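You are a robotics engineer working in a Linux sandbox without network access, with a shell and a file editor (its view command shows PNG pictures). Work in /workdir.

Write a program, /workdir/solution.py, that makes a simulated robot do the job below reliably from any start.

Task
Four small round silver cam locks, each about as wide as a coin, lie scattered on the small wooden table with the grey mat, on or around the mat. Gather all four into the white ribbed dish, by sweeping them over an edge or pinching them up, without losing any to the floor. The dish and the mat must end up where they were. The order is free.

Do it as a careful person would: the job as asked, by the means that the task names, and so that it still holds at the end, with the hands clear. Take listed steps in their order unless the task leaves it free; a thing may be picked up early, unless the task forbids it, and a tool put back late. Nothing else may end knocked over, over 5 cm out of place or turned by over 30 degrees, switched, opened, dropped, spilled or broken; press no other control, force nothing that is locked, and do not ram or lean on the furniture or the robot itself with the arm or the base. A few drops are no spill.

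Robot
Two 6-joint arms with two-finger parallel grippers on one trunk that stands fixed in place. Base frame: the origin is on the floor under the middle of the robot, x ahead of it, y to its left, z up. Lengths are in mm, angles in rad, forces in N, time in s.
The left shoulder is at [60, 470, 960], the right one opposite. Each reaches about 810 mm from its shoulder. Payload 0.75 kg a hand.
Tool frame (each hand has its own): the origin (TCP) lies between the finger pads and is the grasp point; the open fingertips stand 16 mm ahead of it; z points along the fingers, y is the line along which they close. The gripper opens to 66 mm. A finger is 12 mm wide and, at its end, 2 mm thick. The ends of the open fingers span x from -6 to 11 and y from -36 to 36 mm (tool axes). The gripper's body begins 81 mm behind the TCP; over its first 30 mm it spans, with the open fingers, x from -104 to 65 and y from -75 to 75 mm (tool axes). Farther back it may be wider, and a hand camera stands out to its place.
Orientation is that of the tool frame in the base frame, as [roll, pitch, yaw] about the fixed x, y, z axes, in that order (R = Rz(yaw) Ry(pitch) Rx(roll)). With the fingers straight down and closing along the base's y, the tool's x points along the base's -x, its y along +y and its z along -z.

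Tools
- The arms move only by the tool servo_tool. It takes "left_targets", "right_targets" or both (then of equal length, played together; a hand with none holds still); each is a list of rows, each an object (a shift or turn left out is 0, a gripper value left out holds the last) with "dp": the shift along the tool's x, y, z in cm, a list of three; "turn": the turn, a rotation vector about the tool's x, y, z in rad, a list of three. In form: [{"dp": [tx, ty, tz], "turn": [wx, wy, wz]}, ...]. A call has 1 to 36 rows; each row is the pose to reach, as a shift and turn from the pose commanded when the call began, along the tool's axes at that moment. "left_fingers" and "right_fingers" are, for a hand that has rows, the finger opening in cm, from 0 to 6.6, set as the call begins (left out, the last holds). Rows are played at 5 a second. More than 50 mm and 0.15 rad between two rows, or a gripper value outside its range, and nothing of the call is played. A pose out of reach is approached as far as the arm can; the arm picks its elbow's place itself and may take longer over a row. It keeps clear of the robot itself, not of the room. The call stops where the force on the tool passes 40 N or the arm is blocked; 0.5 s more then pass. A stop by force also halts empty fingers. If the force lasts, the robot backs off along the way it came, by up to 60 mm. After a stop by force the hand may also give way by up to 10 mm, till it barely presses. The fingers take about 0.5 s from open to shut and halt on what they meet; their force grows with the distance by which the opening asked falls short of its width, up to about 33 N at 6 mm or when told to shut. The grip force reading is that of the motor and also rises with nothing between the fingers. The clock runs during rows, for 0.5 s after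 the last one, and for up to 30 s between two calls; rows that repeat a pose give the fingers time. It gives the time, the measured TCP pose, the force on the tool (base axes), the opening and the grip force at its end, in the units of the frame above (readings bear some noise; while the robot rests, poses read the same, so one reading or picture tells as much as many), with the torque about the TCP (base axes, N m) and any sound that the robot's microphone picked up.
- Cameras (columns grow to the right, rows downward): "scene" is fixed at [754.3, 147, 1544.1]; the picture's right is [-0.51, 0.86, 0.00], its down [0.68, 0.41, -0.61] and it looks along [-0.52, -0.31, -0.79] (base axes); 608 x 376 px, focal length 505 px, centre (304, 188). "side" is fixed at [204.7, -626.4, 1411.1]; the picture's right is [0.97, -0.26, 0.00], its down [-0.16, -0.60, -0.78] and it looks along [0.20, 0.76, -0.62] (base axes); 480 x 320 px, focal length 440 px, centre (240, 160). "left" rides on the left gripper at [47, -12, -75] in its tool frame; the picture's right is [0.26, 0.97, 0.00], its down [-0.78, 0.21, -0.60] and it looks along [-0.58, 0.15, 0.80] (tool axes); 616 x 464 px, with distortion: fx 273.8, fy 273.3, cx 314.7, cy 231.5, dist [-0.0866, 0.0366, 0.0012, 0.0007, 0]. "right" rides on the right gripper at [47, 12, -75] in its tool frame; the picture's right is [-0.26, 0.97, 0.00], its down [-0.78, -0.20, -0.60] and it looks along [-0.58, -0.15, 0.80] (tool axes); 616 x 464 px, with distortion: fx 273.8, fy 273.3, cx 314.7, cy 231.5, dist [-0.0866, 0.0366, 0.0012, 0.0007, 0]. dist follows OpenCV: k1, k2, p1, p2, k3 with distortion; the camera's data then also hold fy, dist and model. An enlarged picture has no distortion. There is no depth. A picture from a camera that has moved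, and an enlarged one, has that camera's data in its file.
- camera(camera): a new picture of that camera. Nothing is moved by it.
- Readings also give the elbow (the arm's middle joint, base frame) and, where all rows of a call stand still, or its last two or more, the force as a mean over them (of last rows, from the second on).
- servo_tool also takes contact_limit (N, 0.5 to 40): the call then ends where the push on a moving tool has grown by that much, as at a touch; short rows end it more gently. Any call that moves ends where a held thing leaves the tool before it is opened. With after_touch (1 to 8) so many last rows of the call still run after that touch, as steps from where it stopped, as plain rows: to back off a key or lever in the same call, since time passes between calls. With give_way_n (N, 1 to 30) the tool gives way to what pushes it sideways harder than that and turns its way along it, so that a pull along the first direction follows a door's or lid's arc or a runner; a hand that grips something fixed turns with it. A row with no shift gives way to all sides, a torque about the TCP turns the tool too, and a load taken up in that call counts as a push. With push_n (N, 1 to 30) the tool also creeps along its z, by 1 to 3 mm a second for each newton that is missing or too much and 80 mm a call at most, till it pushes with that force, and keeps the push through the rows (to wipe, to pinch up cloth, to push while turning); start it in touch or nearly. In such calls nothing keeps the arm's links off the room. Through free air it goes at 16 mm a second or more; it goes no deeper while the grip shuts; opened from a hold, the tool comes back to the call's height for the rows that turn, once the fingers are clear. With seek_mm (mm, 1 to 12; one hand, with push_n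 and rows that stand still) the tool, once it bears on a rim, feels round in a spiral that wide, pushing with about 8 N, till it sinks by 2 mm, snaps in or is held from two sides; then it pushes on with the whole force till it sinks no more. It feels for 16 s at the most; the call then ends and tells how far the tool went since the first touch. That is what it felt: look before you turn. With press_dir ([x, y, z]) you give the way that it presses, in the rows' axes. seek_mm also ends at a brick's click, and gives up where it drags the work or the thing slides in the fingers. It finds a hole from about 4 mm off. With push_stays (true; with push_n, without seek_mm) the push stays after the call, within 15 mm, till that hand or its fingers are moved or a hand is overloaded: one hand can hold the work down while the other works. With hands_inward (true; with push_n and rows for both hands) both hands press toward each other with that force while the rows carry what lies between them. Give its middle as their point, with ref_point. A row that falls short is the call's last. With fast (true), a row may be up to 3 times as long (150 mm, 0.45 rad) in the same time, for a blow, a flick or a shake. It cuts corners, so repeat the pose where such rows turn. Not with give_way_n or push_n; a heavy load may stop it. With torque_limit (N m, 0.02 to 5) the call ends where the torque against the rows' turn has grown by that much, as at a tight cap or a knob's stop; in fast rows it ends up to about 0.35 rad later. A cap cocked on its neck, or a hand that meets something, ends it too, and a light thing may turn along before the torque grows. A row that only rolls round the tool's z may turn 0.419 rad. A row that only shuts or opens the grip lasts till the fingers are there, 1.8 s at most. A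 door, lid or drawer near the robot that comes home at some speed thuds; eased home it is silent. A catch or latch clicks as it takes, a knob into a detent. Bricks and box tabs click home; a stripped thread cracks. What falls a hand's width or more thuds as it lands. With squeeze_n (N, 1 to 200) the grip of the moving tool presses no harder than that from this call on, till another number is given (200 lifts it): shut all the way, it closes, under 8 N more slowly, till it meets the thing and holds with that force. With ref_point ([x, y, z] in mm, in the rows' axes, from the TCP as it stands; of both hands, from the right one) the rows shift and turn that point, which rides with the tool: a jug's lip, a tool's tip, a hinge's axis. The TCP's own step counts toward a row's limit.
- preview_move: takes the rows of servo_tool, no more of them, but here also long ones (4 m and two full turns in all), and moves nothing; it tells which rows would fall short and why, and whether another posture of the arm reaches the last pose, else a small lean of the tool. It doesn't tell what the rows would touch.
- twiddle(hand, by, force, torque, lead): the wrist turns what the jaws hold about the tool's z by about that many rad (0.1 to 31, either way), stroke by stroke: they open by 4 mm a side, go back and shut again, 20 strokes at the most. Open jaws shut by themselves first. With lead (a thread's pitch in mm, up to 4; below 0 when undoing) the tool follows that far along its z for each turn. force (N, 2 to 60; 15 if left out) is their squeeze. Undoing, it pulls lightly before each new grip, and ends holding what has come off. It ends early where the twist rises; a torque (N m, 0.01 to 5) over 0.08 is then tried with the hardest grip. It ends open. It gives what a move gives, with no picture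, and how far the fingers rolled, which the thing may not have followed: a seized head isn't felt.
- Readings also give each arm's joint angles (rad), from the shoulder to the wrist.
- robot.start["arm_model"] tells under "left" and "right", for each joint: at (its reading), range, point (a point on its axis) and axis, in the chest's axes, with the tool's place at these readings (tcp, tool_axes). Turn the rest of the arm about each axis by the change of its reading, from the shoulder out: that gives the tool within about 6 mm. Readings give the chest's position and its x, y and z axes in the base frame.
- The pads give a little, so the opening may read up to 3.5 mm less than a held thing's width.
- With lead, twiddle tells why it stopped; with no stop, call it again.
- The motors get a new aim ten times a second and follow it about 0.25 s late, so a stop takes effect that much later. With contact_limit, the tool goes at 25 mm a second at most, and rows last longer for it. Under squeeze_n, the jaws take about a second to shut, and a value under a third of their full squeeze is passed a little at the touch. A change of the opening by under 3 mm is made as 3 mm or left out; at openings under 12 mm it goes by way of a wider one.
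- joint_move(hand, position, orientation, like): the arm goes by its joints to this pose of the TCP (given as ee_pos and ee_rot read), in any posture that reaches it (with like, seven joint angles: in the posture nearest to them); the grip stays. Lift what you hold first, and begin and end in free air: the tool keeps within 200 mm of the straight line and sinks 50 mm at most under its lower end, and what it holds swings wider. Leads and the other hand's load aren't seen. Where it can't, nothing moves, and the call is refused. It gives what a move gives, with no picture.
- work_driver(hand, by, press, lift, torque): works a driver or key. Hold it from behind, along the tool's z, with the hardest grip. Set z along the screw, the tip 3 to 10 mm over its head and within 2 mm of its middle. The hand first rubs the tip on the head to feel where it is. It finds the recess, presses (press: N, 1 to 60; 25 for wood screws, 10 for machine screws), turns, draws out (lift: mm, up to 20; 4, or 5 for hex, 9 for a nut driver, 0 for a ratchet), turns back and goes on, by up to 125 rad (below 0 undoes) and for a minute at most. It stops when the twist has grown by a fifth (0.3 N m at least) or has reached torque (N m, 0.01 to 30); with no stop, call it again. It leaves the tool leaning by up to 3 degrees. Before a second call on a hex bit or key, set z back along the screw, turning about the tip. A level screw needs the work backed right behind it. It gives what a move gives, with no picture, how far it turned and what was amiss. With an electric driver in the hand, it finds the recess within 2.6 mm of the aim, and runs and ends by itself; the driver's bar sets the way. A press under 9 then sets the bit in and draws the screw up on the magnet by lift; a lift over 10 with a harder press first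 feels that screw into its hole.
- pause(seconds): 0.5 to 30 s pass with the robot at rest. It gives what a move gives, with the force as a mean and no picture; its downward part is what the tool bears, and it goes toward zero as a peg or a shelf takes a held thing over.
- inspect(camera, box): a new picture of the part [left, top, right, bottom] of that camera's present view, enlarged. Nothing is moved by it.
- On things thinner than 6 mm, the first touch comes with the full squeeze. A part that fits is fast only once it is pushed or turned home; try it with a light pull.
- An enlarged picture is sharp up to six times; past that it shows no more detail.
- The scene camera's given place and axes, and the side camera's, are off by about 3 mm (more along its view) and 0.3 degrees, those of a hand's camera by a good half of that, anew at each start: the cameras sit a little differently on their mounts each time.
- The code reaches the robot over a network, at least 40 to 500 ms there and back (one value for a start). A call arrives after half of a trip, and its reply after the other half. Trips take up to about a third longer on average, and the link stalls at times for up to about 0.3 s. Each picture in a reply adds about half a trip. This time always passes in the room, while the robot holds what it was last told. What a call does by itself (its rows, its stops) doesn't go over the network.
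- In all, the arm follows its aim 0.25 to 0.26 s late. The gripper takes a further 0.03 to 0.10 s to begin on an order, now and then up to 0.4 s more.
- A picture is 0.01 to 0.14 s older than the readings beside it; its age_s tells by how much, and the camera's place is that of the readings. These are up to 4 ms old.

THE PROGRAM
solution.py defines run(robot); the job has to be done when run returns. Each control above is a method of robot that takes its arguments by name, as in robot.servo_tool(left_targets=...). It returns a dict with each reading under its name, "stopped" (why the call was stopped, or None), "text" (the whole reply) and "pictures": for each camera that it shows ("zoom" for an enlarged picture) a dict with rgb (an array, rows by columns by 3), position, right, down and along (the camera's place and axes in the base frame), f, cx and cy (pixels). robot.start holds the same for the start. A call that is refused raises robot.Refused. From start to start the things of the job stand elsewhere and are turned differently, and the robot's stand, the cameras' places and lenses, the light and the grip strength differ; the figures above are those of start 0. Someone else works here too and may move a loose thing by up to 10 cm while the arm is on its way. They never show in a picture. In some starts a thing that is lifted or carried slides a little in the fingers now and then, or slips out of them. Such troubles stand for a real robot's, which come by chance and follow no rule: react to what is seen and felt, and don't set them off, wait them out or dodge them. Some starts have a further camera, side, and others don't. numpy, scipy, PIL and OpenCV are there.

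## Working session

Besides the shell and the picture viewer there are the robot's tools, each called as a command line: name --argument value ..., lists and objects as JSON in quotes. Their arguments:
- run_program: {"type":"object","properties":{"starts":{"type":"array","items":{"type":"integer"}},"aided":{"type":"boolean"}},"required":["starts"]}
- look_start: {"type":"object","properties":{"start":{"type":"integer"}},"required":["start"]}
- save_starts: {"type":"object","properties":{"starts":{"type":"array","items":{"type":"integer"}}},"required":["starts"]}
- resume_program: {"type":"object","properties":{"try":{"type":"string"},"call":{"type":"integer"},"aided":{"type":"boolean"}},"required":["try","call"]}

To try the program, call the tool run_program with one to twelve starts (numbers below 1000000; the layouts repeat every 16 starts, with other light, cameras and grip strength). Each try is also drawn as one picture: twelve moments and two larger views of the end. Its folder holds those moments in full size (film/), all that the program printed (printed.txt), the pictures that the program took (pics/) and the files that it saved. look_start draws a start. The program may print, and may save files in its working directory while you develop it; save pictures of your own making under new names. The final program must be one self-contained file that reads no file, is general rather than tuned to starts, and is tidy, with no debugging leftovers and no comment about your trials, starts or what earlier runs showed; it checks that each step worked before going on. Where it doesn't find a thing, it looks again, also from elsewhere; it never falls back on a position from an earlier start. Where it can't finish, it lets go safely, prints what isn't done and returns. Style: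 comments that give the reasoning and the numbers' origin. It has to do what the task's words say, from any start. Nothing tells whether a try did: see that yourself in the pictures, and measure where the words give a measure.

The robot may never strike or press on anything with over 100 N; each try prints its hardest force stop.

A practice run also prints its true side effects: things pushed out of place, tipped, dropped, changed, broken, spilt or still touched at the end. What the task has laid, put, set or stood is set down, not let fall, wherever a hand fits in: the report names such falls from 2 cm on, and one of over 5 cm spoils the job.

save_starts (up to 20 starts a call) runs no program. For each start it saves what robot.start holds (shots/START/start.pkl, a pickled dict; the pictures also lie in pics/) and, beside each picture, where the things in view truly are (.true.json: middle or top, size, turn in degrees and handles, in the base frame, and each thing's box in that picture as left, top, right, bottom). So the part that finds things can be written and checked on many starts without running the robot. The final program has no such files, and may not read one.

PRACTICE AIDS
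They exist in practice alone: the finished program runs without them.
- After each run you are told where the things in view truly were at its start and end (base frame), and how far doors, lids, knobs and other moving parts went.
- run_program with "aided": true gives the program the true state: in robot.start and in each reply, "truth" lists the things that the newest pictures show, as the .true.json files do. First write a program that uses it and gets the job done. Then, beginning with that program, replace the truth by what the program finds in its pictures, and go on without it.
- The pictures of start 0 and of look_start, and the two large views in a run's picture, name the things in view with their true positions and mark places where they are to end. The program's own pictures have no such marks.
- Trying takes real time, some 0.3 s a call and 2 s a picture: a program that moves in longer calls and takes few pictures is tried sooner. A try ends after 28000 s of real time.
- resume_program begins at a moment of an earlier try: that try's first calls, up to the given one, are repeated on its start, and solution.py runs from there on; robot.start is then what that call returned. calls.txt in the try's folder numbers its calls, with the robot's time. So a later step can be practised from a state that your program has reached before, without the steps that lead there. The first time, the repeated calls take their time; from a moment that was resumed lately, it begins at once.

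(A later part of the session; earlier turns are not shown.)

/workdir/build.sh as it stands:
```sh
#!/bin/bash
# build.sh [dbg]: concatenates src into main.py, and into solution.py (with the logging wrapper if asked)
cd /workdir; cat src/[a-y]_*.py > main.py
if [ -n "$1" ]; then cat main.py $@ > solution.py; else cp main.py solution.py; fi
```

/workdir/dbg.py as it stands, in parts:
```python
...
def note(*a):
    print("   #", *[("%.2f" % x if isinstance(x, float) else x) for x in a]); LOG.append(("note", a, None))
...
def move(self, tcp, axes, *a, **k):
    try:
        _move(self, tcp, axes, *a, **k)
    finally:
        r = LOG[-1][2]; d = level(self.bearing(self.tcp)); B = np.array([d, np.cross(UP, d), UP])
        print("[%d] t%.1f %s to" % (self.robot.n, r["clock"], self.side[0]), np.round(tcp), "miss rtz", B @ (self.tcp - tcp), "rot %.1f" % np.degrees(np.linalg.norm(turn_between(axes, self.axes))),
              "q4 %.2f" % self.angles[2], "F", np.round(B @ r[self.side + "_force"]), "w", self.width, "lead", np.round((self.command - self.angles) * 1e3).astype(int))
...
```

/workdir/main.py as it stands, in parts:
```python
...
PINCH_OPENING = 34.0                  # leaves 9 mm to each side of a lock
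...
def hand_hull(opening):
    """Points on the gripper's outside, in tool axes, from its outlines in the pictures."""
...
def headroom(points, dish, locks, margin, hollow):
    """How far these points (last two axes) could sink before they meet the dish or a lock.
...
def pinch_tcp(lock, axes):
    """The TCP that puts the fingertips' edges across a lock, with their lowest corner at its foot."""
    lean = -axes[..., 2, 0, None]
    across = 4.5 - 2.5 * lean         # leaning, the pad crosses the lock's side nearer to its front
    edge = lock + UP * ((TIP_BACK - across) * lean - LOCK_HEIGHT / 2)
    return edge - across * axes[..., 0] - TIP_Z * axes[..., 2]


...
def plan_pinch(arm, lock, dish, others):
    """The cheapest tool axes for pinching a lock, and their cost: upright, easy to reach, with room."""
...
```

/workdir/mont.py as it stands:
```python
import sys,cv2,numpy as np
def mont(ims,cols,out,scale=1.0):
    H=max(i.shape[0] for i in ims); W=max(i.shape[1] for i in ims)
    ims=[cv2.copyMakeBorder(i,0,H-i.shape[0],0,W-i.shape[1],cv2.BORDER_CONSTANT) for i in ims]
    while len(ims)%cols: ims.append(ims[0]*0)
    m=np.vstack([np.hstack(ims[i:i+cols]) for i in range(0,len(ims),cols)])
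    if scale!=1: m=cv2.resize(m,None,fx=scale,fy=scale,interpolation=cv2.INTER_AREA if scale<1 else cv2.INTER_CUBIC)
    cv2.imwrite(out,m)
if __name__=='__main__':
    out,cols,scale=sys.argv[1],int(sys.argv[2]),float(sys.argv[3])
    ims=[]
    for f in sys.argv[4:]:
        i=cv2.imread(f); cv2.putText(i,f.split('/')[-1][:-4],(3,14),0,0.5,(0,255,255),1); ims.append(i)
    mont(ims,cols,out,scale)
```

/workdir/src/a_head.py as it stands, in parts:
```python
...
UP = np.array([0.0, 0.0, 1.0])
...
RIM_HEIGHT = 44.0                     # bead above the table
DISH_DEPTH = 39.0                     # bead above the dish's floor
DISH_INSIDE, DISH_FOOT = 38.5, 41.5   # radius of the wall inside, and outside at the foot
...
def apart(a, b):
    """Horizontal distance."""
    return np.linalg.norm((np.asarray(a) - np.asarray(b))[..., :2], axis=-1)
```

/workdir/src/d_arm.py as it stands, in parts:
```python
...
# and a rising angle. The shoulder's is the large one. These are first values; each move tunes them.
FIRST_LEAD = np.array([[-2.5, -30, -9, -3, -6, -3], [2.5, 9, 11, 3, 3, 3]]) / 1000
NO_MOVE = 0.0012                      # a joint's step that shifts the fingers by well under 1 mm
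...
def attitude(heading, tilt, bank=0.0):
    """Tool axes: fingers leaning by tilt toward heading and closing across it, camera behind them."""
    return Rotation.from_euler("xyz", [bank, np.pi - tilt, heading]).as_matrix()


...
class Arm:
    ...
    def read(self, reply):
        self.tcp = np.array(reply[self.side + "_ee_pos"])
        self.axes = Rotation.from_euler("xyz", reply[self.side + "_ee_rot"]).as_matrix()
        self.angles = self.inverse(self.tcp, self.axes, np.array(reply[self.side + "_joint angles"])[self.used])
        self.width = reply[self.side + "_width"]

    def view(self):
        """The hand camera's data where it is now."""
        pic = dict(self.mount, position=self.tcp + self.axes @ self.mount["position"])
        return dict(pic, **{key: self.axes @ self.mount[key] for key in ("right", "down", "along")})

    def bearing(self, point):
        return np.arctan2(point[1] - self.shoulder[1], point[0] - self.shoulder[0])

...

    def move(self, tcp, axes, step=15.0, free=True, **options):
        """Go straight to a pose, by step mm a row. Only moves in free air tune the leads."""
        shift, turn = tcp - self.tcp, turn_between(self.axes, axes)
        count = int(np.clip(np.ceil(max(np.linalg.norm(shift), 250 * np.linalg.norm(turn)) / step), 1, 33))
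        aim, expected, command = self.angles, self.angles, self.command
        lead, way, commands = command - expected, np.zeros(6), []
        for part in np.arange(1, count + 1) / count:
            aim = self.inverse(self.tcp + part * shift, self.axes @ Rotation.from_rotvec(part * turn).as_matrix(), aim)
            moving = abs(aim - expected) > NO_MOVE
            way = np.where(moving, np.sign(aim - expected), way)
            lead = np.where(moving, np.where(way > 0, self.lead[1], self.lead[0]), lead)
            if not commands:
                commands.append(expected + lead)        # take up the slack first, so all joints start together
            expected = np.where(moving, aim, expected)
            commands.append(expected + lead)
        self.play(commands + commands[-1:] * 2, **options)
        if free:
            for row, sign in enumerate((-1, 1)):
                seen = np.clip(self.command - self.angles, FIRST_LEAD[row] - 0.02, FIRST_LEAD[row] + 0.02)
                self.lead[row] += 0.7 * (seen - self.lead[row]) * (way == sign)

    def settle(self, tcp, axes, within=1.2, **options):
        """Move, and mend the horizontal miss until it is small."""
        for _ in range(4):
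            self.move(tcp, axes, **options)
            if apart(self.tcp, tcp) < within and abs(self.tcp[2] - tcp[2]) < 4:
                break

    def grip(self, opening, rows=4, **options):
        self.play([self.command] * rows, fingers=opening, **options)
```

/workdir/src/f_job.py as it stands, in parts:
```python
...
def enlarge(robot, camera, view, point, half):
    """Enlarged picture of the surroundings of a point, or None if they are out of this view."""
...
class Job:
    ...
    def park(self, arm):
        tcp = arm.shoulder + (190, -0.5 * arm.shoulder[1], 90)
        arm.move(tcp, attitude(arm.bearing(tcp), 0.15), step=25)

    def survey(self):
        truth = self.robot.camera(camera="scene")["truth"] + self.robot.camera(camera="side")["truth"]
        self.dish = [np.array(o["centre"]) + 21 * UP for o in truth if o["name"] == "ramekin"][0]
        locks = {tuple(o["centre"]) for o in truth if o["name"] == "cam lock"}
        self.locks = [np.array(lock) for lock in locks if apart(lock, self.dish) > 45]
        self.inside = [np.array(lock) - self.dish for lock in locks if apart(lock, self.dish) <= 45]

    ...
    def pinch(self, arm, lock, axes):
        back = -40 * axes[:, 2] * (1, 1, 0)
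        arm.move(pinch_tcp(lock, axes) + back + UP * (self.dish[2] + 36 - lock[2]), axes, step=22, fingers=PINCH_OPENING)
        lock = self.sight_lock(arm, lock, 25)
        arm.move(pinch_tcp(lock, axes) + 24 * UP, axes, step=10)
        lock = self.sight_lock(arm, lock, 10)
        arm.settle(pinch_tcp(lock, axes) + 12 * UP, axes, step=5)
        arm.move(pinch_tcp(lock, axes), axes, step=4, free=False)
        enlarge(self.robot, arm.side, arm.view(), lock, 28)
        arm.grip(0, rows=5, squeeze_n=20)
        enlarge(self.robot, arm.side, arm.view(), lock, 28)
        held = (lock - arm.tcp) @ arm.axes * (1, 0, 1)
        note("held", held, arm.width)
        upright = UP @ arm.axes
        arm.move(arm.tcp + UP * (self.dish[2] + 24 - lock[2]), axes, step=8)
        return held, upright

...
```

```bash
cd /workdir && cat runs/007_start1/printed.txt | grep -v inspect | grep -v camera | cut -c1-170; ls runs/007_start1/pics | grep png | tr '\n' ' '
```

```text
[1] t3.2 l to [ 250.  235. 1050.] miss rtz [-3.7  0.2  3.4] rot 1.3 q4 1.93 F [13. -1.  7.] w 66.0 lead [ 2 -4 -4 -3  3 -2]
[2] t6.5 r to [ 250. -235. 1050.] miss rtz [-1.8  0.2  3.6] rot 0.7 q4 1.91 F [13.  1.  6.] w 66.0 lead [ -1 -16   9  -1  -6  -3]
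   # chosen right [500. -36. 794.] 19.00
[5] t11.8 r to [490. -46. 872.] miss rtz [-1.1  0.6 -0.9] rot 0.1 q4 1.09 F [-26.   0.  -1.] w 34.1 lead [ -3  13 -19  -1  10   1]
   # lock 0.9017343 0.99 [496.3 -31.3 798.4] [-3.7  4.7  4.4]
[7] t14.1 r to [495. -33. 835.] miss rtz [1.7 0.3 0.1] rot 0.3 q4 1.01 F [-24.  -1.   2.] w 34.1 lead [  2   8 -11  -3  -3   3]
the lock is not where it was
[9] t16.4 r to [496. -31. 895.] miss rtz [-1.1  0.1 -9.8] rot 1.2 q4 0.91 F [ -4.   1. -10.] w 34.1 lead [  2 -41  -2  -3  -3   5]
[10] t20.7 r to [ 250. -235. 1050.] miss rtz [-3.2 -0.7  6. ] rot 1.4 q4 1.92 F [15. -1.  5.] w 34.1 lead [ 2 -7  2  1  5  1]
   # chosen right [460.  24. 794.] 22.00
[13] t25.9 r to [449.  10. 872.] miss rtz [-1.2  0.9 -0.9] rot 0.5 q4 1.04 F [-28.   0.  -1.] w 34.1 lead [ 1  7 -2  1 -6 -2]
   # lock 0.8970686 0.99 [455.9  28.4 799.4] [-4.1  4.4  5.4]
[15] t28.3 r to [454.  26. 836.] miss rtz [-1.2 -0.4 -2.4] rot 0.7 q4 0.95 F [-26.  -1.   2.] w 34.1 lead [  3   1   4  -1 -17   7]
   # lock 0.9038736 0.98 [455.9  27.2 798.8] [-0.1 -1.2 -0.6]
[17] t30.4 r to [454.  25. 823.] miss rtz [1.8 0.8 1.7] rot 0.6 q4 0.98 F [-2.  0.  5.] w 34.1 lead [ 3  4  6 -4 -7 10]
[18] t31.8 r to [454.  25. 823.] miss rtz [0.9 0.2 1.1] rot 0.3 q4 0.98 F [-6. -1.  3.] w 34.1 lead [ 3  3  9  0 -3  3]
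[19] t33.9 r to [454.  25. 811.] miss rtz [1.6 0.3 3.3] rot 0.6 q4 0.99 F [6. 0. 6.] w 34.1 lead [ 3  9  7  3 -3 -4]
   # held [ 4.4 -0.  14.2] 13.40
[23] t39.5 r to [455.  26. 863.] miss rtz [ -3.    0.1 -17.7] rot 1.6 q4 0.93 F [ -1.   0. -10.] w 13.4 lead [  0 -43  -2   9   1  -7]
[24] t43.6 r to [ 531. -148.  863.] miss rtz [1.6 1.3 1.5] rot 0.6 q4 1.33 F [20.  1. -4.] w 13.4 lead [ -2 -36  13  -6  -8   1]
   # dish 0.51 [ 517.7 -153.8  829.7] [-2.3  2.2  5.7]
[27] t46.1 r to [ 529. -146.  849.] miss rtz [0.6 1.3 1.9] rot 0.3 q4 1.35 F [ 4. -0.  6.] w 13.4 lead [ 2  6 13 -7 -9  2]
[28] t47.6 r to [ 529. -146.  849.] miss rtz [-1.3  1.6 -1.3] rot 0.3 q4 1.36 F [ 6. -0.  6.] w 13.4 lead [  2   8   4 -11  -1   4]
[29] t49.1 r to [ 529. -146.  849.] miss rtz [-0.6 -1.1 -1.2] rot 0.3 q4 1.35 F [-15.  -1.   2.] w 13.4 lead [-1  6 -2 -3 -1 -3]
[30] t50.5 r to [ 529. -146.  849.] miss rtz [-1.6 -0.9 -0.2] rot 0.4 q4 1.35 F [ -1.   0. -10.] w 13.4 lead [ -1 -35  -2   1  -7  -3]
[31] t52.8 r to [ 529. -146.  824.] miss rtz [ 2.1 -0.3  2.6] rot 0.2 q4 1.36 F [ 3. -1.  5.] w 13.4 lead [ -1   5  19  -2 -18  -3]
[32] t54.2 r to [ 529. -146.  824.] miss rtz [-0.4 -0.1 -0.6] rot 0.2 q4 1.38 F [19.  0. -7.] w 13.4 lead [ -2 -33   9  -1  -7  -1]
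[33] t56.1 r to [ 529. -146.  812.] miss rtz [-0.   0.1  1.6] rot 0.2 q4 1.38 F [-2. -1.  6.] w 13.4 lead [-2  9  6 -1 -8  0]
[36] t60.6 r to [ 529. -146.  873.] miss rtz [-0.1  0.3 -2.2] rot 0.3 q4 1.33 F [-1.  1. -9.] w 19.4 lead [ -1 -38  -3  -8   2   6]
[38] t65.0 r to [ 250. -235. 1050.] miss rtz [-3.4 -1.6  5.4] rot 1.4 q4 1.92 F [15. -2.  5.] w 19.4 lead [ 8 -8  1 -5  8  7]
   # chosen right [554. -19. 794.] 31.00
[41] t70.3 r to [535. -37. 873.] miss rtz [-0.9 -0.1  0.5] rot 0.6 q4 1.08 F [-14.   0.   1.] w 33.6 lead [-2  4  4 -3 -9  8]
   # lock 0.84107107 0.98 [551.4 -15.3 799.3] [-2.6  3.7  5.3]
[43] t72.8 r to [547. -19. 836.] miss rtz [-1.3  3.1 -1.4] rot 0.4 q4 0.95 F [-26.  -1.   4.] w 33.6 lead [  1   4   1   1 -14   1]
   # lock 0.8039888 0.97 [551.7 -16.6 798.5] [ 0.3 -1.2 -0.8]
[45] t75.0 r to [548. -20. 823.] miss rtz [1.5 0.3 2. ] rot 0.2 q4 0.95 F [-11.   1.   4.] w 33.6 lead [ -2   0  18  -2 -23   1]
[46] t76.4 r to [548. -20. 823.] miss rtz [2.1 0.2 0.3] rot 0.4 q4 0.96 F [21.  0. -0.] w 33.6 lead [ -1 -23  22  -5 -16   2]
[47] t77.9 r to [548. -20. 823.] miss rtz [-2.   0.5 -4.8] rot 0.7 q4 0.97 F [21.  1. -4.] w 33.6 lead [ -1 -27  18  -5  -9   4]
[48] t79.5 r to [548. -20. 823.] miss rtz [ 0.2  0.3 -2.8] rot 0.3 q4 0.97 F [-5.  1. -5.] w 33.6 lead [ -1 -28  -4  -7  -5   2]
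[49] t81.4 r to [548. -20. 811.] miss rtz [ 2.4 -0.5  5.2] rot 0.7 q4 0.97 F [-16.   1.   4.] w 33.6 lead [  0   6   0 -11  -6   8]
   # held [ 5.9  0.  15.9] 13.70
[53] t87.0 r to [550. -20. 865.] miss rtz [ 0.2  0.2 -8.2] rot 0.5 q4 0.91 F [ -3.   1. -10.] w 13.7 lead [  0 -43   1   1  -4   1]
[54] t90.8 r to [ 524. -161.  864.] miss rtz [-3.2 -0.4 -1.7] rot 0.5 q4 1.08 F [ 3.  1. -7.] w 13.7 lead [ -2 -33   3  -6  -3  -2]
   # dish 0.62 [ 514.8 -152.5  828.5] [-5.2  3.5  4.5]
[57] t93.2 r to [ 519. -158.  850.] miss rtz [ 1.6 -0.4  4.1] rot 0.5 q4 1.09 F [5. 0. 6.] w 13.7 lead [  5   6  12  -9 -10   5]
[58] t94.7 r to [ 519. -158.  850.] miss rtz [ 1.4 -0.2  1.2] rot 0.4 q4 1.09 F [ 6. -0.  5.] w 13.7 lead [  5   6  13 -11  -5   7]
[59] t96.2 r to [ 519. -158.  850.] miss rtz [ 0.8  0.6 -0.6] rot 0.3 q4 1.10 F [ 6. -1.  3.] w 13.7 lead [ 4  5 11 -9  3  5]
[60] t98.3 r to [ 519. -158.  826.] miss rtz [1.3 0.3 1.1] rot 0.5 q4 1.12 F [6. 0. 7.] w 13.4 lead [-2  8 10 -9 -3  7]
[61] t99.7 r to [ 519. -158.  826.] miss rtz [-3.1 -0.7 -4.2] rot 1.0 q4 1.12 F [-21.  -1.   2.] w 13.4 lead [-1  1  9 -8 -8  6]
[62] t101.2 r to [ 519. -158.  826.] miss rtz [ 0.2 -1.4 -0.7] rot 0.3 q4 1.12 F [10.  1. -5.] w 13.4 lead [  1 -38   5 -11  -9   7]
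[63] t102.6 r to [ 519. -158.  826.] miss rtz [ 0.5 -0.5  0.2] rot 0.2 q4 1.12 F [28.  2. -3.] w 13.4 lead [  5 -37  11 -10  -5   6]
[64] t104.7 r to [ 519. -158.  814.] miss rtz [0.6 1.4 3.6] rot 0.3 q4 1.13 F [6. 1. 5.] w 13.4 lead [ 2 10 10 -8 -7  2]
[67] t109.5 r to [ 518. -157.  874.] miss rtz [-0.7  1.2 -2.1] rot 0.4 q4 1.07 F [ 1.  1. -9.] w 19.4 lead [ -3 -38  -1  -3  -2   3]
[69] t113.8 r to [ 250. -235. 1050.] miss rtz [-2.6 -1.4  6.7] rot 1.4 q4 1.92 F [14. -1.  4.] w 19.4 lead [  7 -12   7   1   0   9]
   # chosen right [550.  24. 794.] 40.00
[72] t119.4 r to [526.   0. 872.] miss rtz [ 0.1 -0.4  1. ] rot 0.3 q4 1.15 F [-19.   1.   3.] w 33.6 lead [ -1   2   9 -11 -18   7]
   # lock 0.9117176 0.99 [547.9  25.7 800.1] [-2.1  1.7  6.1]
[74] t122.0 r to [542.  20. 836.] miss rtz [-1.   1.5 -0.8] rot 0.6 q4 0.98 F [-28.  -1.   3.] w 33.6 lead [ 1  2  7  4 -9 -4]
   # lock 0.8332644 0.96 [547.7  25.1 799.4] [-0.2 -0.6 -0.7]
[76] t124.1 r to [542.  19. 824.] miss rtz [1.8 0.8 3. ] rot 0.4 q4 0.98 F [ 0. -1.  5.] w 33.6 lead [ -4   3  15   8 -15  -7]
[77] t125.6 r to [542.  19. 824.] miss rtz [ 0.9 -0.1  0.2] rot 0.3 q4 0.99 F [9. 1. 4.] w 33.6 lead [ -4   1  14  11  -9 -11]
[78] t127.6 r to [542.  19. 812.] miss rtz [ 1.1 -0.4  2.2] rot 0.6 q4 0.99 F [1. 1. 6.] w 33.6 lead [ -1   4  13  -1 -11  -5]
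   # held [ 3.1  0.  14.8] 13.40
[82] t133.2 r to [543.  19. 861.] miss rtz [ -3.7   0.3 -19.8] rot 1.4 q4 0.97 F [-1. -1. -9.] w 13.4 lead [ -1 -44  -5  -9   5   5]
[83] t137.6 r to [ 512. -149.  862.] miss rtz [-0.2  0.5  1.3] rot 0.8 q4 0.95 F [-16.   2.  -0.] w 13.4 lead [ -1  10 -12  -2   9   3]
   # dish 0.53 [ 518.6 -151.1  830.5] [-1.4  4.9  6.5]
[86] t140.1 r to [ 511. -144.  848.] miss rtz [ 3.1 -0.5  0.9] rot 0.6 q4 0.94 F [-27.   2.   0.] w 13.4 lead [  3   3   3  -5 -12   3]
[87] t141.6 r to [ 511. -144.  848.] miss rtz [-1.7  1.3 -1.7] rot 0.8 q4 0.95 F [30. -2. -6.] w 13.4 lead [  3 -40  13  -5   0   1]
[88] t143.0 r to [ 511. -144.  848.] miss rtz [ 0.   0.  -0.7] rot 0.2 q4 0.96 F [31. -3. -2.] w 13.4 lead [  3 -38   9  -6  -7  -2]
[89] t145.1 r to [ 511. -144.  828.] miss rtz [1.  0.8 1.4] rot 0.2 q4 0.97 F [ 6. -1.  5.] w 13.4 lead [  1   5  18  -1 -10  -3]
[90] t146.6 r to [ 511. -144.  828.] miss rtz [-0.2  0.7 -1.8] rot 0.2 q4 0.97 F [-3.  1.  4.] w 13.4 lead [ -3   0  19  -2 -10  -3]
[91] t148.5 r to [ 511. -144.  816.] miss rtz [ 0.1 -0.5 -0.6] rot 0.1 q4 0.98 F [6. 0. 5.] w 13.4 lead [ -2   3  20  -2 -11   1]
[94] t153.0 r to [ 511. -144.  872.] miss rtz [-0.2 -0.5 -2. ] rot 0.4 q4 0.91 F [-2.  1. -9.] w 19.4 lead [  0 -46   6  -8  -5   4]
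[96] t157.3 r to [ 250. -235. 1050.] miss rtz [-3.1 -3.   5.7] rot 1.7 q4 1.92 F [14. -1.  5.] w 19.4 lead [  7 -14   8   1   6   4]
   # chosen right [590. -36. 794.] 40.00
[99] t162.9 r to [558. -47. 872.] miss rtz [-2.5 -0.3 -1.3] rot 0.6 q4 1.15 F [-24.  -3.   1.] w 33.6 lead [-3  7 -1 -6 -6  6]
   # lock 0.89027846 0.98 [586.3 -31.5 795.2] [-3.7  4.5  1.2]
[101] t165.5 r to [579. -34. 832.] miss rtz [-0.9 -1.1 -1.5] rot 0.2 q4 0.99 F [-26.  -1.   4.] w 33.6 lead [-1  6 -3 -3 -9  1]
   # lock 0.8851293 0.96 [587.  -33.  795.8] [ 0.7 -1.5  0.6]
[103] t167.7 r to [579. -36. 820.] miss rtz [-0.3  0.7 -0.7] rot 0.1 q4 0.99 F [-1. -0.  6.] w 33.6 lead [ -1   6  10  -7 -10   5]
[104] t169.5 r to [579. -36. 808.] miss rtz [0.2 0.6 0.1] rot 0.2 q4 0.99 F [-7. -1.  6.] w 33.6 lead [ -1   5  11  -7 -11   2]
   # held [ 1.9 -0.  14.8] 13.70
[108] t175.2 r to [579. -35. 861.] miss rtz [ -2.2  -0.3 -13.5] rot 1.1 q4 0.97 F [-3. -0. -8.] w 13.7 lead [  0 -40  -7 -11   4   6]
[109] t180.4 r to [ 518. -143.  862.] miss rtz [ 0.3 -0.8 -0.2] rot 0.4 q4 1.11 F [-25.   3.  -0.] w 13.7 lead [-2  5 -3 -2  2 -4]
   # dish 0.71 [ 519.7 -154.   830. ] [-0.3  2.   6. ]
[112] t182.8 r to [ 517. -141.  848.] miss rtz [1.5 2.4 0.2] rot 0.5 q4 1.12 F [ 5. -1.  6.] w 13.7 lead [ 1  3 15 -5 -7  2]
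[113] t184.2 r to [ 517. -141.  848.] miss rtz [-1.4  0.1 -1.8] rot 0.4 q4 1.12 F [18. -1. -6.] w 13.7 lead [ -1 -36  10  -8   0   5]
[114] t185.7 r to [ 517. -141.  848.] miss rtz [-0.1 -1.6 -0.7] rot 0.3 q4 1.12 F [-3.  0. -8.] w 13.7 lead [  0 -37  -4  -6  -7   1]
[115] t187.1 r to [ 517. -141.  848.] miss rtz [ 2.1 -1.   2.3] rot 0.5 q4 1.12 F [ 1.  0. -7.] w 13.7 lead [  4 -35   2  -7  -6   0]
[116] t189.0 r to [ 517. -141.  835.] miss rtz [0.4 0.5 1.3] rot 0.3 q4 1.13 F [ 5. -0.  6.] w 13.7 lead [ 2  6 12 -5 -8  3]
[117] t191.1 r to [ 517. -141.  823.] miss rtz [0.6 0.7 1.2] rot 0.3 q4 1.14 F [ 5. -1.  5.] w 13.7 lead [ 2  6 13 -5 -8  5]
[120] t195.4 r to [ 516. -140.  872.] miss rtz [ 0.3  0.3 -0.9] rot 0.2 q4 1.09 F [ 1.  0. -8.] w 19.7 lead [  3 -40   0 -10  -2   8]
[122] t199.7 r to [ 250. -235. 1050.] miss rtz [-3.4  0.4  5.7] rot 1.5 q4 1.92 F [14. -1.  5.] w 19.7 lead [ -3 -11   3  -1   5  -3]
000_left.png 000_right.png 000_scene.png 000_side.png 004_scene.png 005_side.png 008_zoom.png 010_zoom.png 014_scene.png 015_side.png 018_zoom.png 020_zoom.png 025_zoom.png 027_zoom.png 031_right.png 032_zoom.png 042_zoom.png 046_right.png 048_scene.png 049_side.png 052_zoom.png 054_zoom.png 061_zoom.png 064_zoom.png 068_right.png 069_zoom.png 081_zoom.png 084_right.png 087_scene.png 088_side.png 090_zoom.png 093_zoom.png 097_zoom.png 100_zoom.png 104_right.png 105_zoom.png 113_zoom.png 117_right.png 119_scene.png 120_side.png 122_zoom.png 124_zoom.png 128_zoom.png 130_zoom.png 134_right.png 135_zoom.png 143_zoom.png 146_right.png 148_scene.png 149_side.png 
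```

View /workdir/runs/007_start1/film.png

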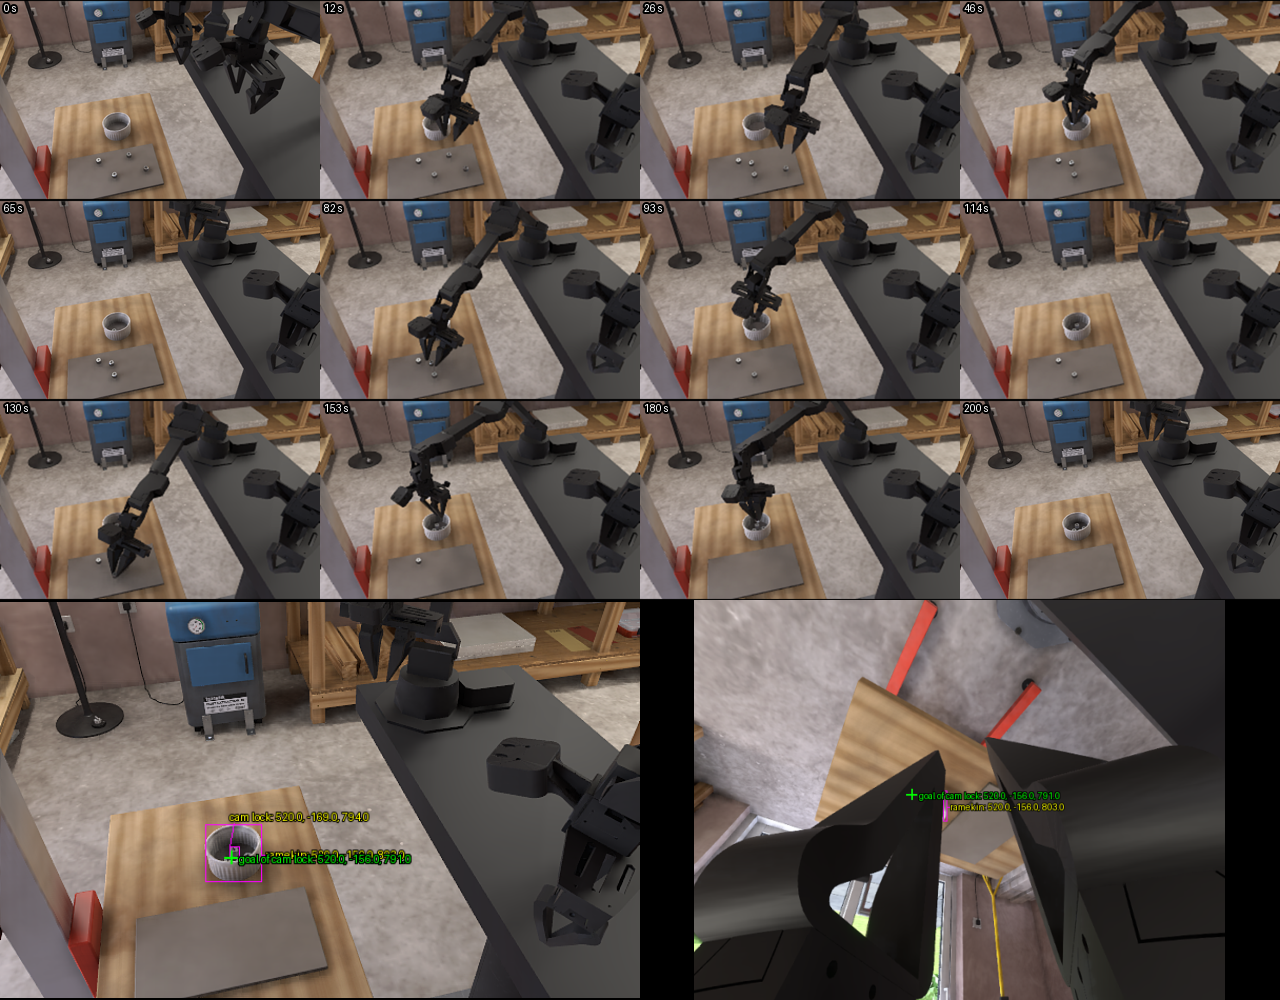

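```bash
cd /workdir/runs/007_start1/pics && python3 ../../../mont.py ../../../v/m.png 4 0.6 018_zoom.png 020_zoom.png 025_zoom.png 027_zoom.png 052_zoom.png 054_zoom.png 061_zoom.png 064_zoom.png 090_zoom.png 093_zoom.png 097_zoom.png 100_zoom.png 122_zoom.png 124_zoom.png 128_zoom.png 130_zoom.png;  python3 ../../../mont.py ../../../v/m2.png 4 0.6 031_right.png 032_zoom.png 042_zoom.png 046_right.png 068_right.png 069_zoom.png 081_zoom.png 084_right.png 104_right.png 105_zoom.png 113_zoom.png 117_right.png 134_right.png 135_zoom.png 143_zoom.png 146_right.png
```

```text
(no output)
```

View /workdir/v/m.png

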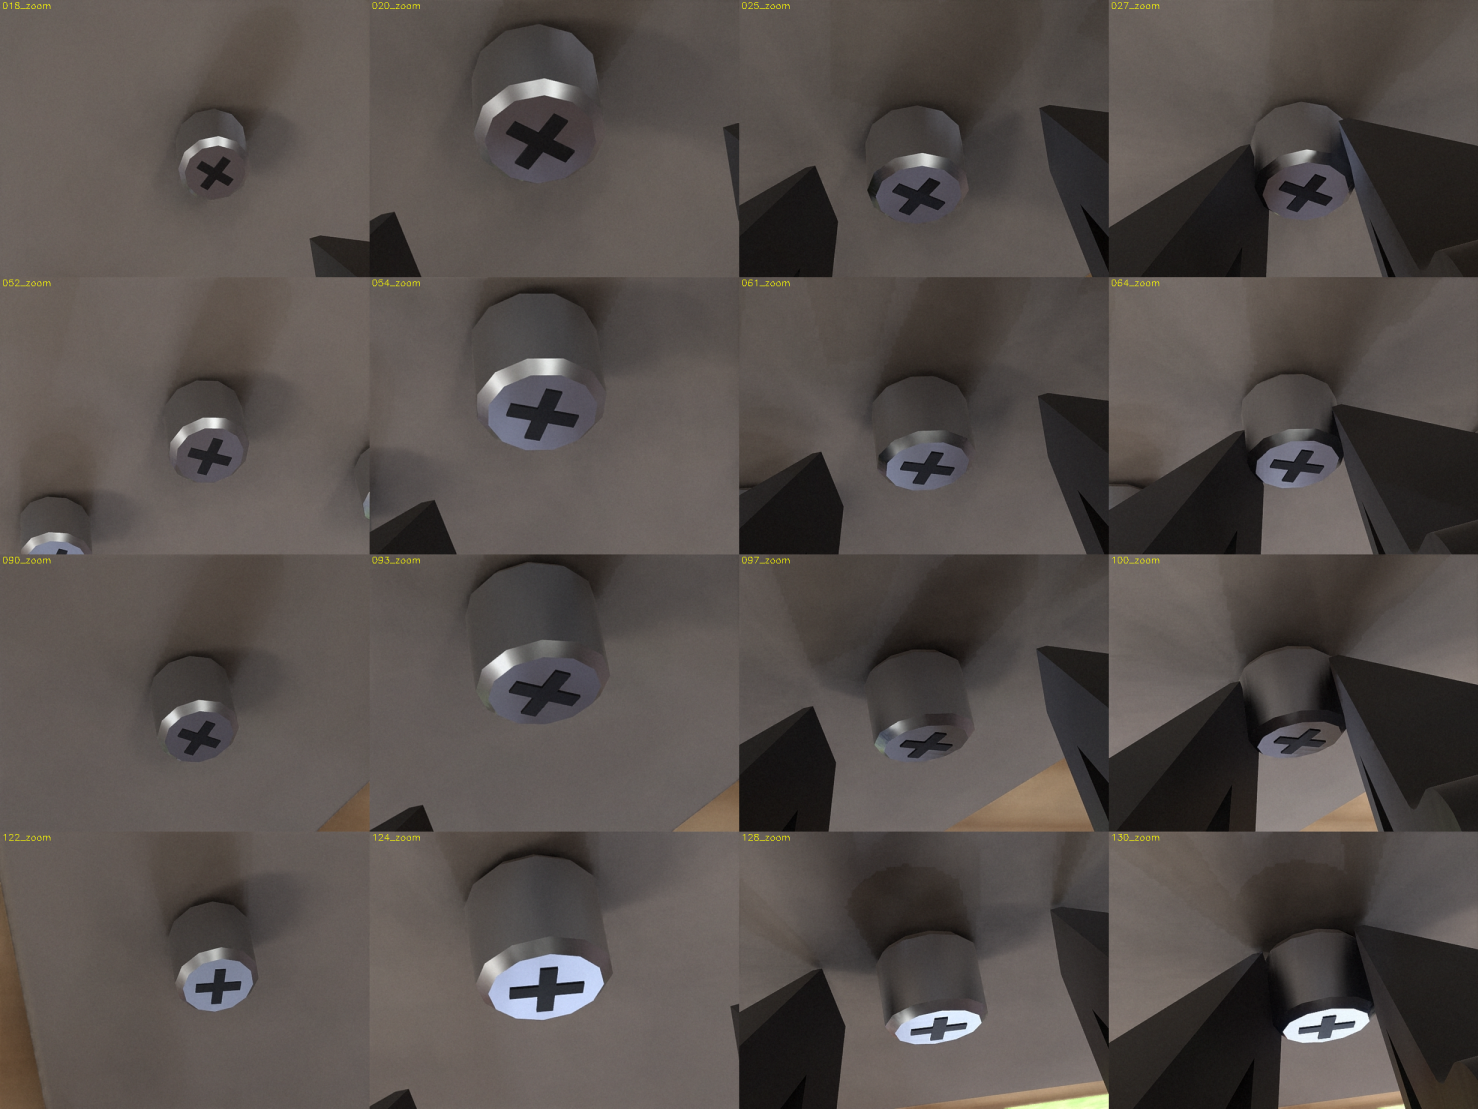

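View /workdir/v/m2.png

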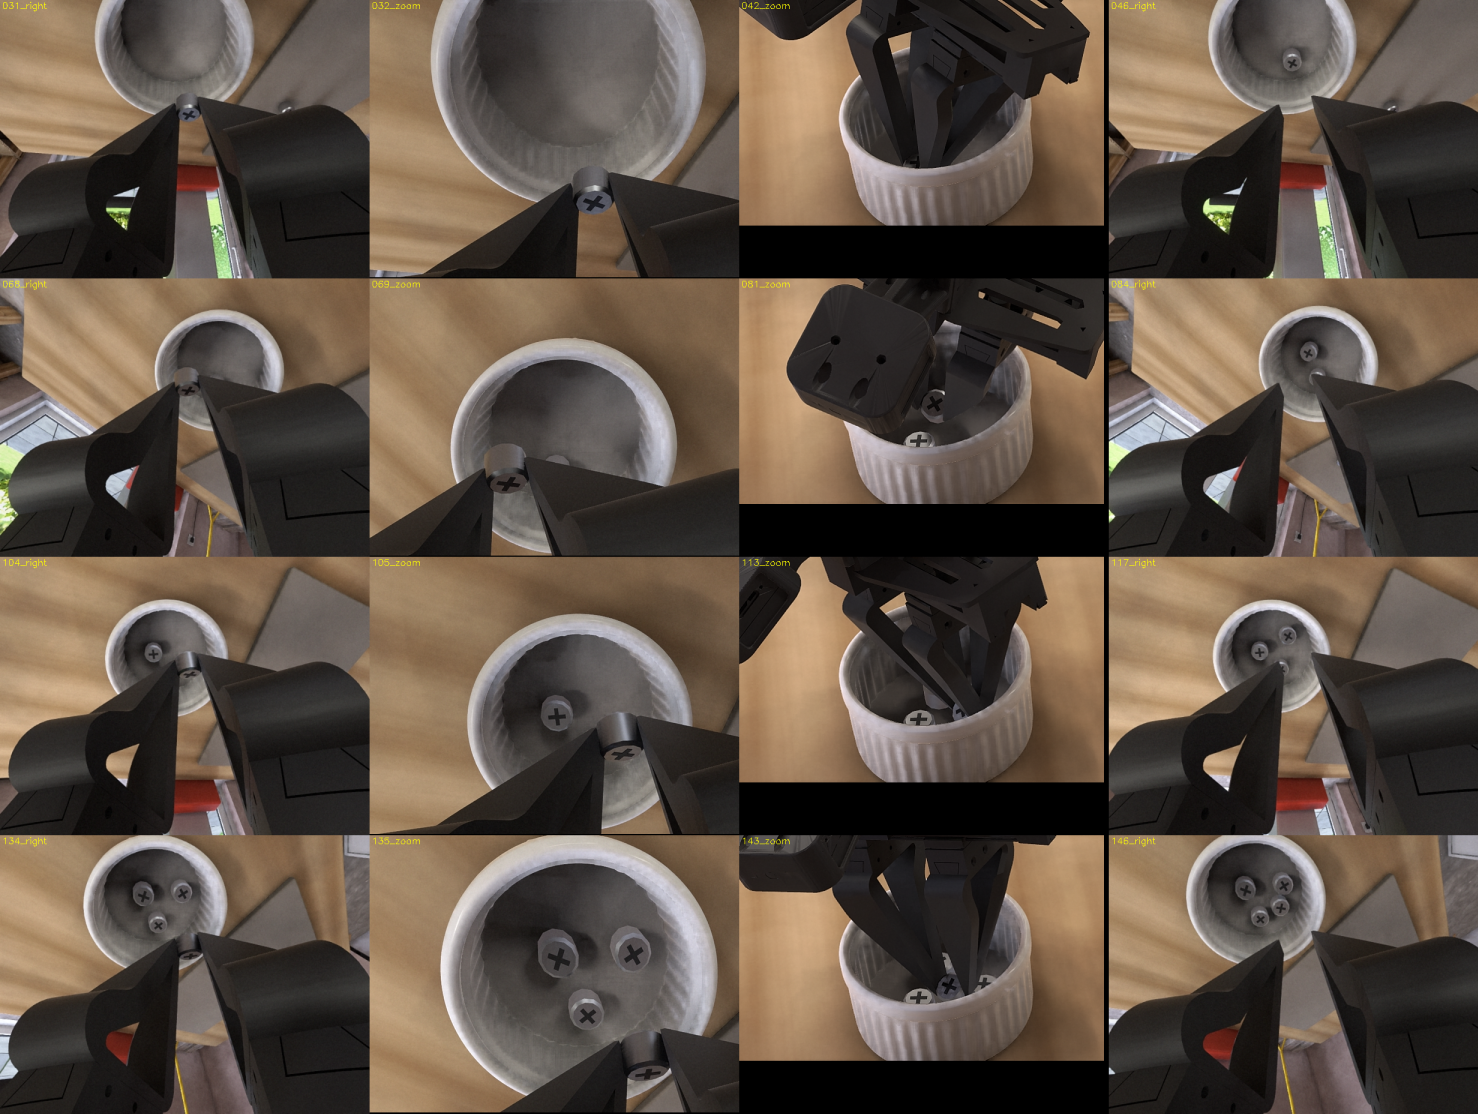

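```bash
cd /workdir && python3 - <<'E'
s=open('src/a_head.py').read()
s=s.replace("DISH_DEPTH = 39.0 ","DISH_DEPTH = 36.0 ")
open('src/a_head.py','w').write(s)
s=open('src/d_arm.py').read()
s=s.replace("[[-2.5, -30, -9, -3, -6, -3], [2.5, 9, 11, 3, 3, 3]]","[[-2.5, -38, -7, -4, -8, -3], [2.5, 7, 12, 3, 2, 3]]")
s=s.replace("free=True","tune=True").replace("if free:","if tune:").replace("Only moves in free air tune the leads.","Only moves in free air over the table tune the leads.")
s=s.replace("within=1.2","within=1.8").replace("for _ in range(4):\n            self.move","for _ in range(3):\n            self.move").replace("0.7 * (seen","0.6 * (seen")
open('src/d_arm.py','w').write(s)
s=open('src/f_job.py').read()
s=s.replace("free=False","tune=False").replace("0.15), step=25)","0.15), step=25, tune=False)").replace("arm.move(arm.tcp + UP * (self.dish[2] + 24 - lock[2]), axes, step=8)","arm.settle(arm.tcp + UP * (self.dish[2] + 24 - lock[2]), axes, 10, step=8)")
open('src/f_job.py','w').write(s)
E
cat > exp_drop.py <<'E'

def work(self):
    rng = np.random.default_rng(int(self.robot.start["pictures"]["scene"]["position"][0] * 10))
    for arm in self.arms: self.park(arm)
    self.survey(); M = self.dish + (30, 160, -30); todo = list(self.locks)
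    spots = [M + (-60, 45, 0), M + (-95, -35, 0), M + (-90, 125, -8), M + (-15, -20, 0)]
    todo.sort(key=lambda l: l[0])
    for lock, spot in zip(todo, spots):
        self.survey(); lock = min(self.locks, key=lambda l: apart(l, lock))
        arm = self.arms[0] if apart(self.arms[0].shoulder, spot) < apart(self.arms[1].shoulder, spot) + 30 else self.arms[1]
        axes = attitude(arm.bearing(lock), np.radians(42))
        if headroom(pinch_tcp(lock, axes) + hand_hull(34) @ axes.T, self.dish, [l for l in self.locks if l is not lock], 4, False) < 3:
            axes = plan_pinch(arm, lock, self.dish, [l for l in self.locks if l is not lock])[0]
        try:
            self.pinch(arm, lock, axes)
            arm.move(arm.tcp + 70 * UP, axes, tune=False)
            R = attitude(arm.bearing(spot), np.radians(rng.uniform(35, 50)))
            half = R @ Rotation.from_rotvec([0, 0, 1.4]).as_matrix()
            arm.move(spot + 150 * UP, half, tune=False, step=25)
            R = R @ Rotation.from_rotvec([0, 0, rng.uniform(2.2, 2.8)]).as_matrix()
            arm.move(spot + 150 * UP, R, tune=False, step=25)
            arm.move(spot + rng.uniform(50, 65) * UP - 16 * R[:, 2], R, tune=False)
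            arm.grip(34)
            arm.move(spot + 150 * UP, R, tune=False)
            arm.move(spot + 150 * UP, half, tune=False, step=25)
        except Interrupted as why:
            print(why); arm.move(arm.tcp + 60 * UP, arm.axes)
        self.park(arm)
    self.survey()
    for cam in ("scene", "side"):
        v = self.robot.camera(camera=cam)["pictures"][cam]
        for d in ((-80, 90), (-80, -60), (70, 90), (70, -60)):
            enlarge(self.robot, cam, v, M + (*d, 0), 105)
    for lock in self.locks:
        arm, axes = min(((a, *plan_pinch(a, lock, self.dish, [l for l in self.locks if l is not lock])) for a in self.arms), key=lambda o: o[2] + rng.uniform(0, 15))[:2]
        back = -40 * axes[:, 2] * (1, 1, 0)
        arm.move(pinch_tcp(lock, axes) + back + UP * (self.dish[2] + 36 - lock[2]), axes, step=22, fingers=PINCH_OPENING)
        note("target", lock); enlarge(self.robot, arm.side, arm.view(), lock, 36)
        arm.move(pinch_tcp(lock, axes) + 26 * UP, axes, step=10)
        note("target", lock); enlarge(self.robot, arm.side, arm.view(), lock, 22)
        arm.move(arm.tcp + 70 * UP, axes); self.park(arm)
Job.work = work
E
./build.sh dbg.py exp_drop.py
```

```text
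(no output)
```

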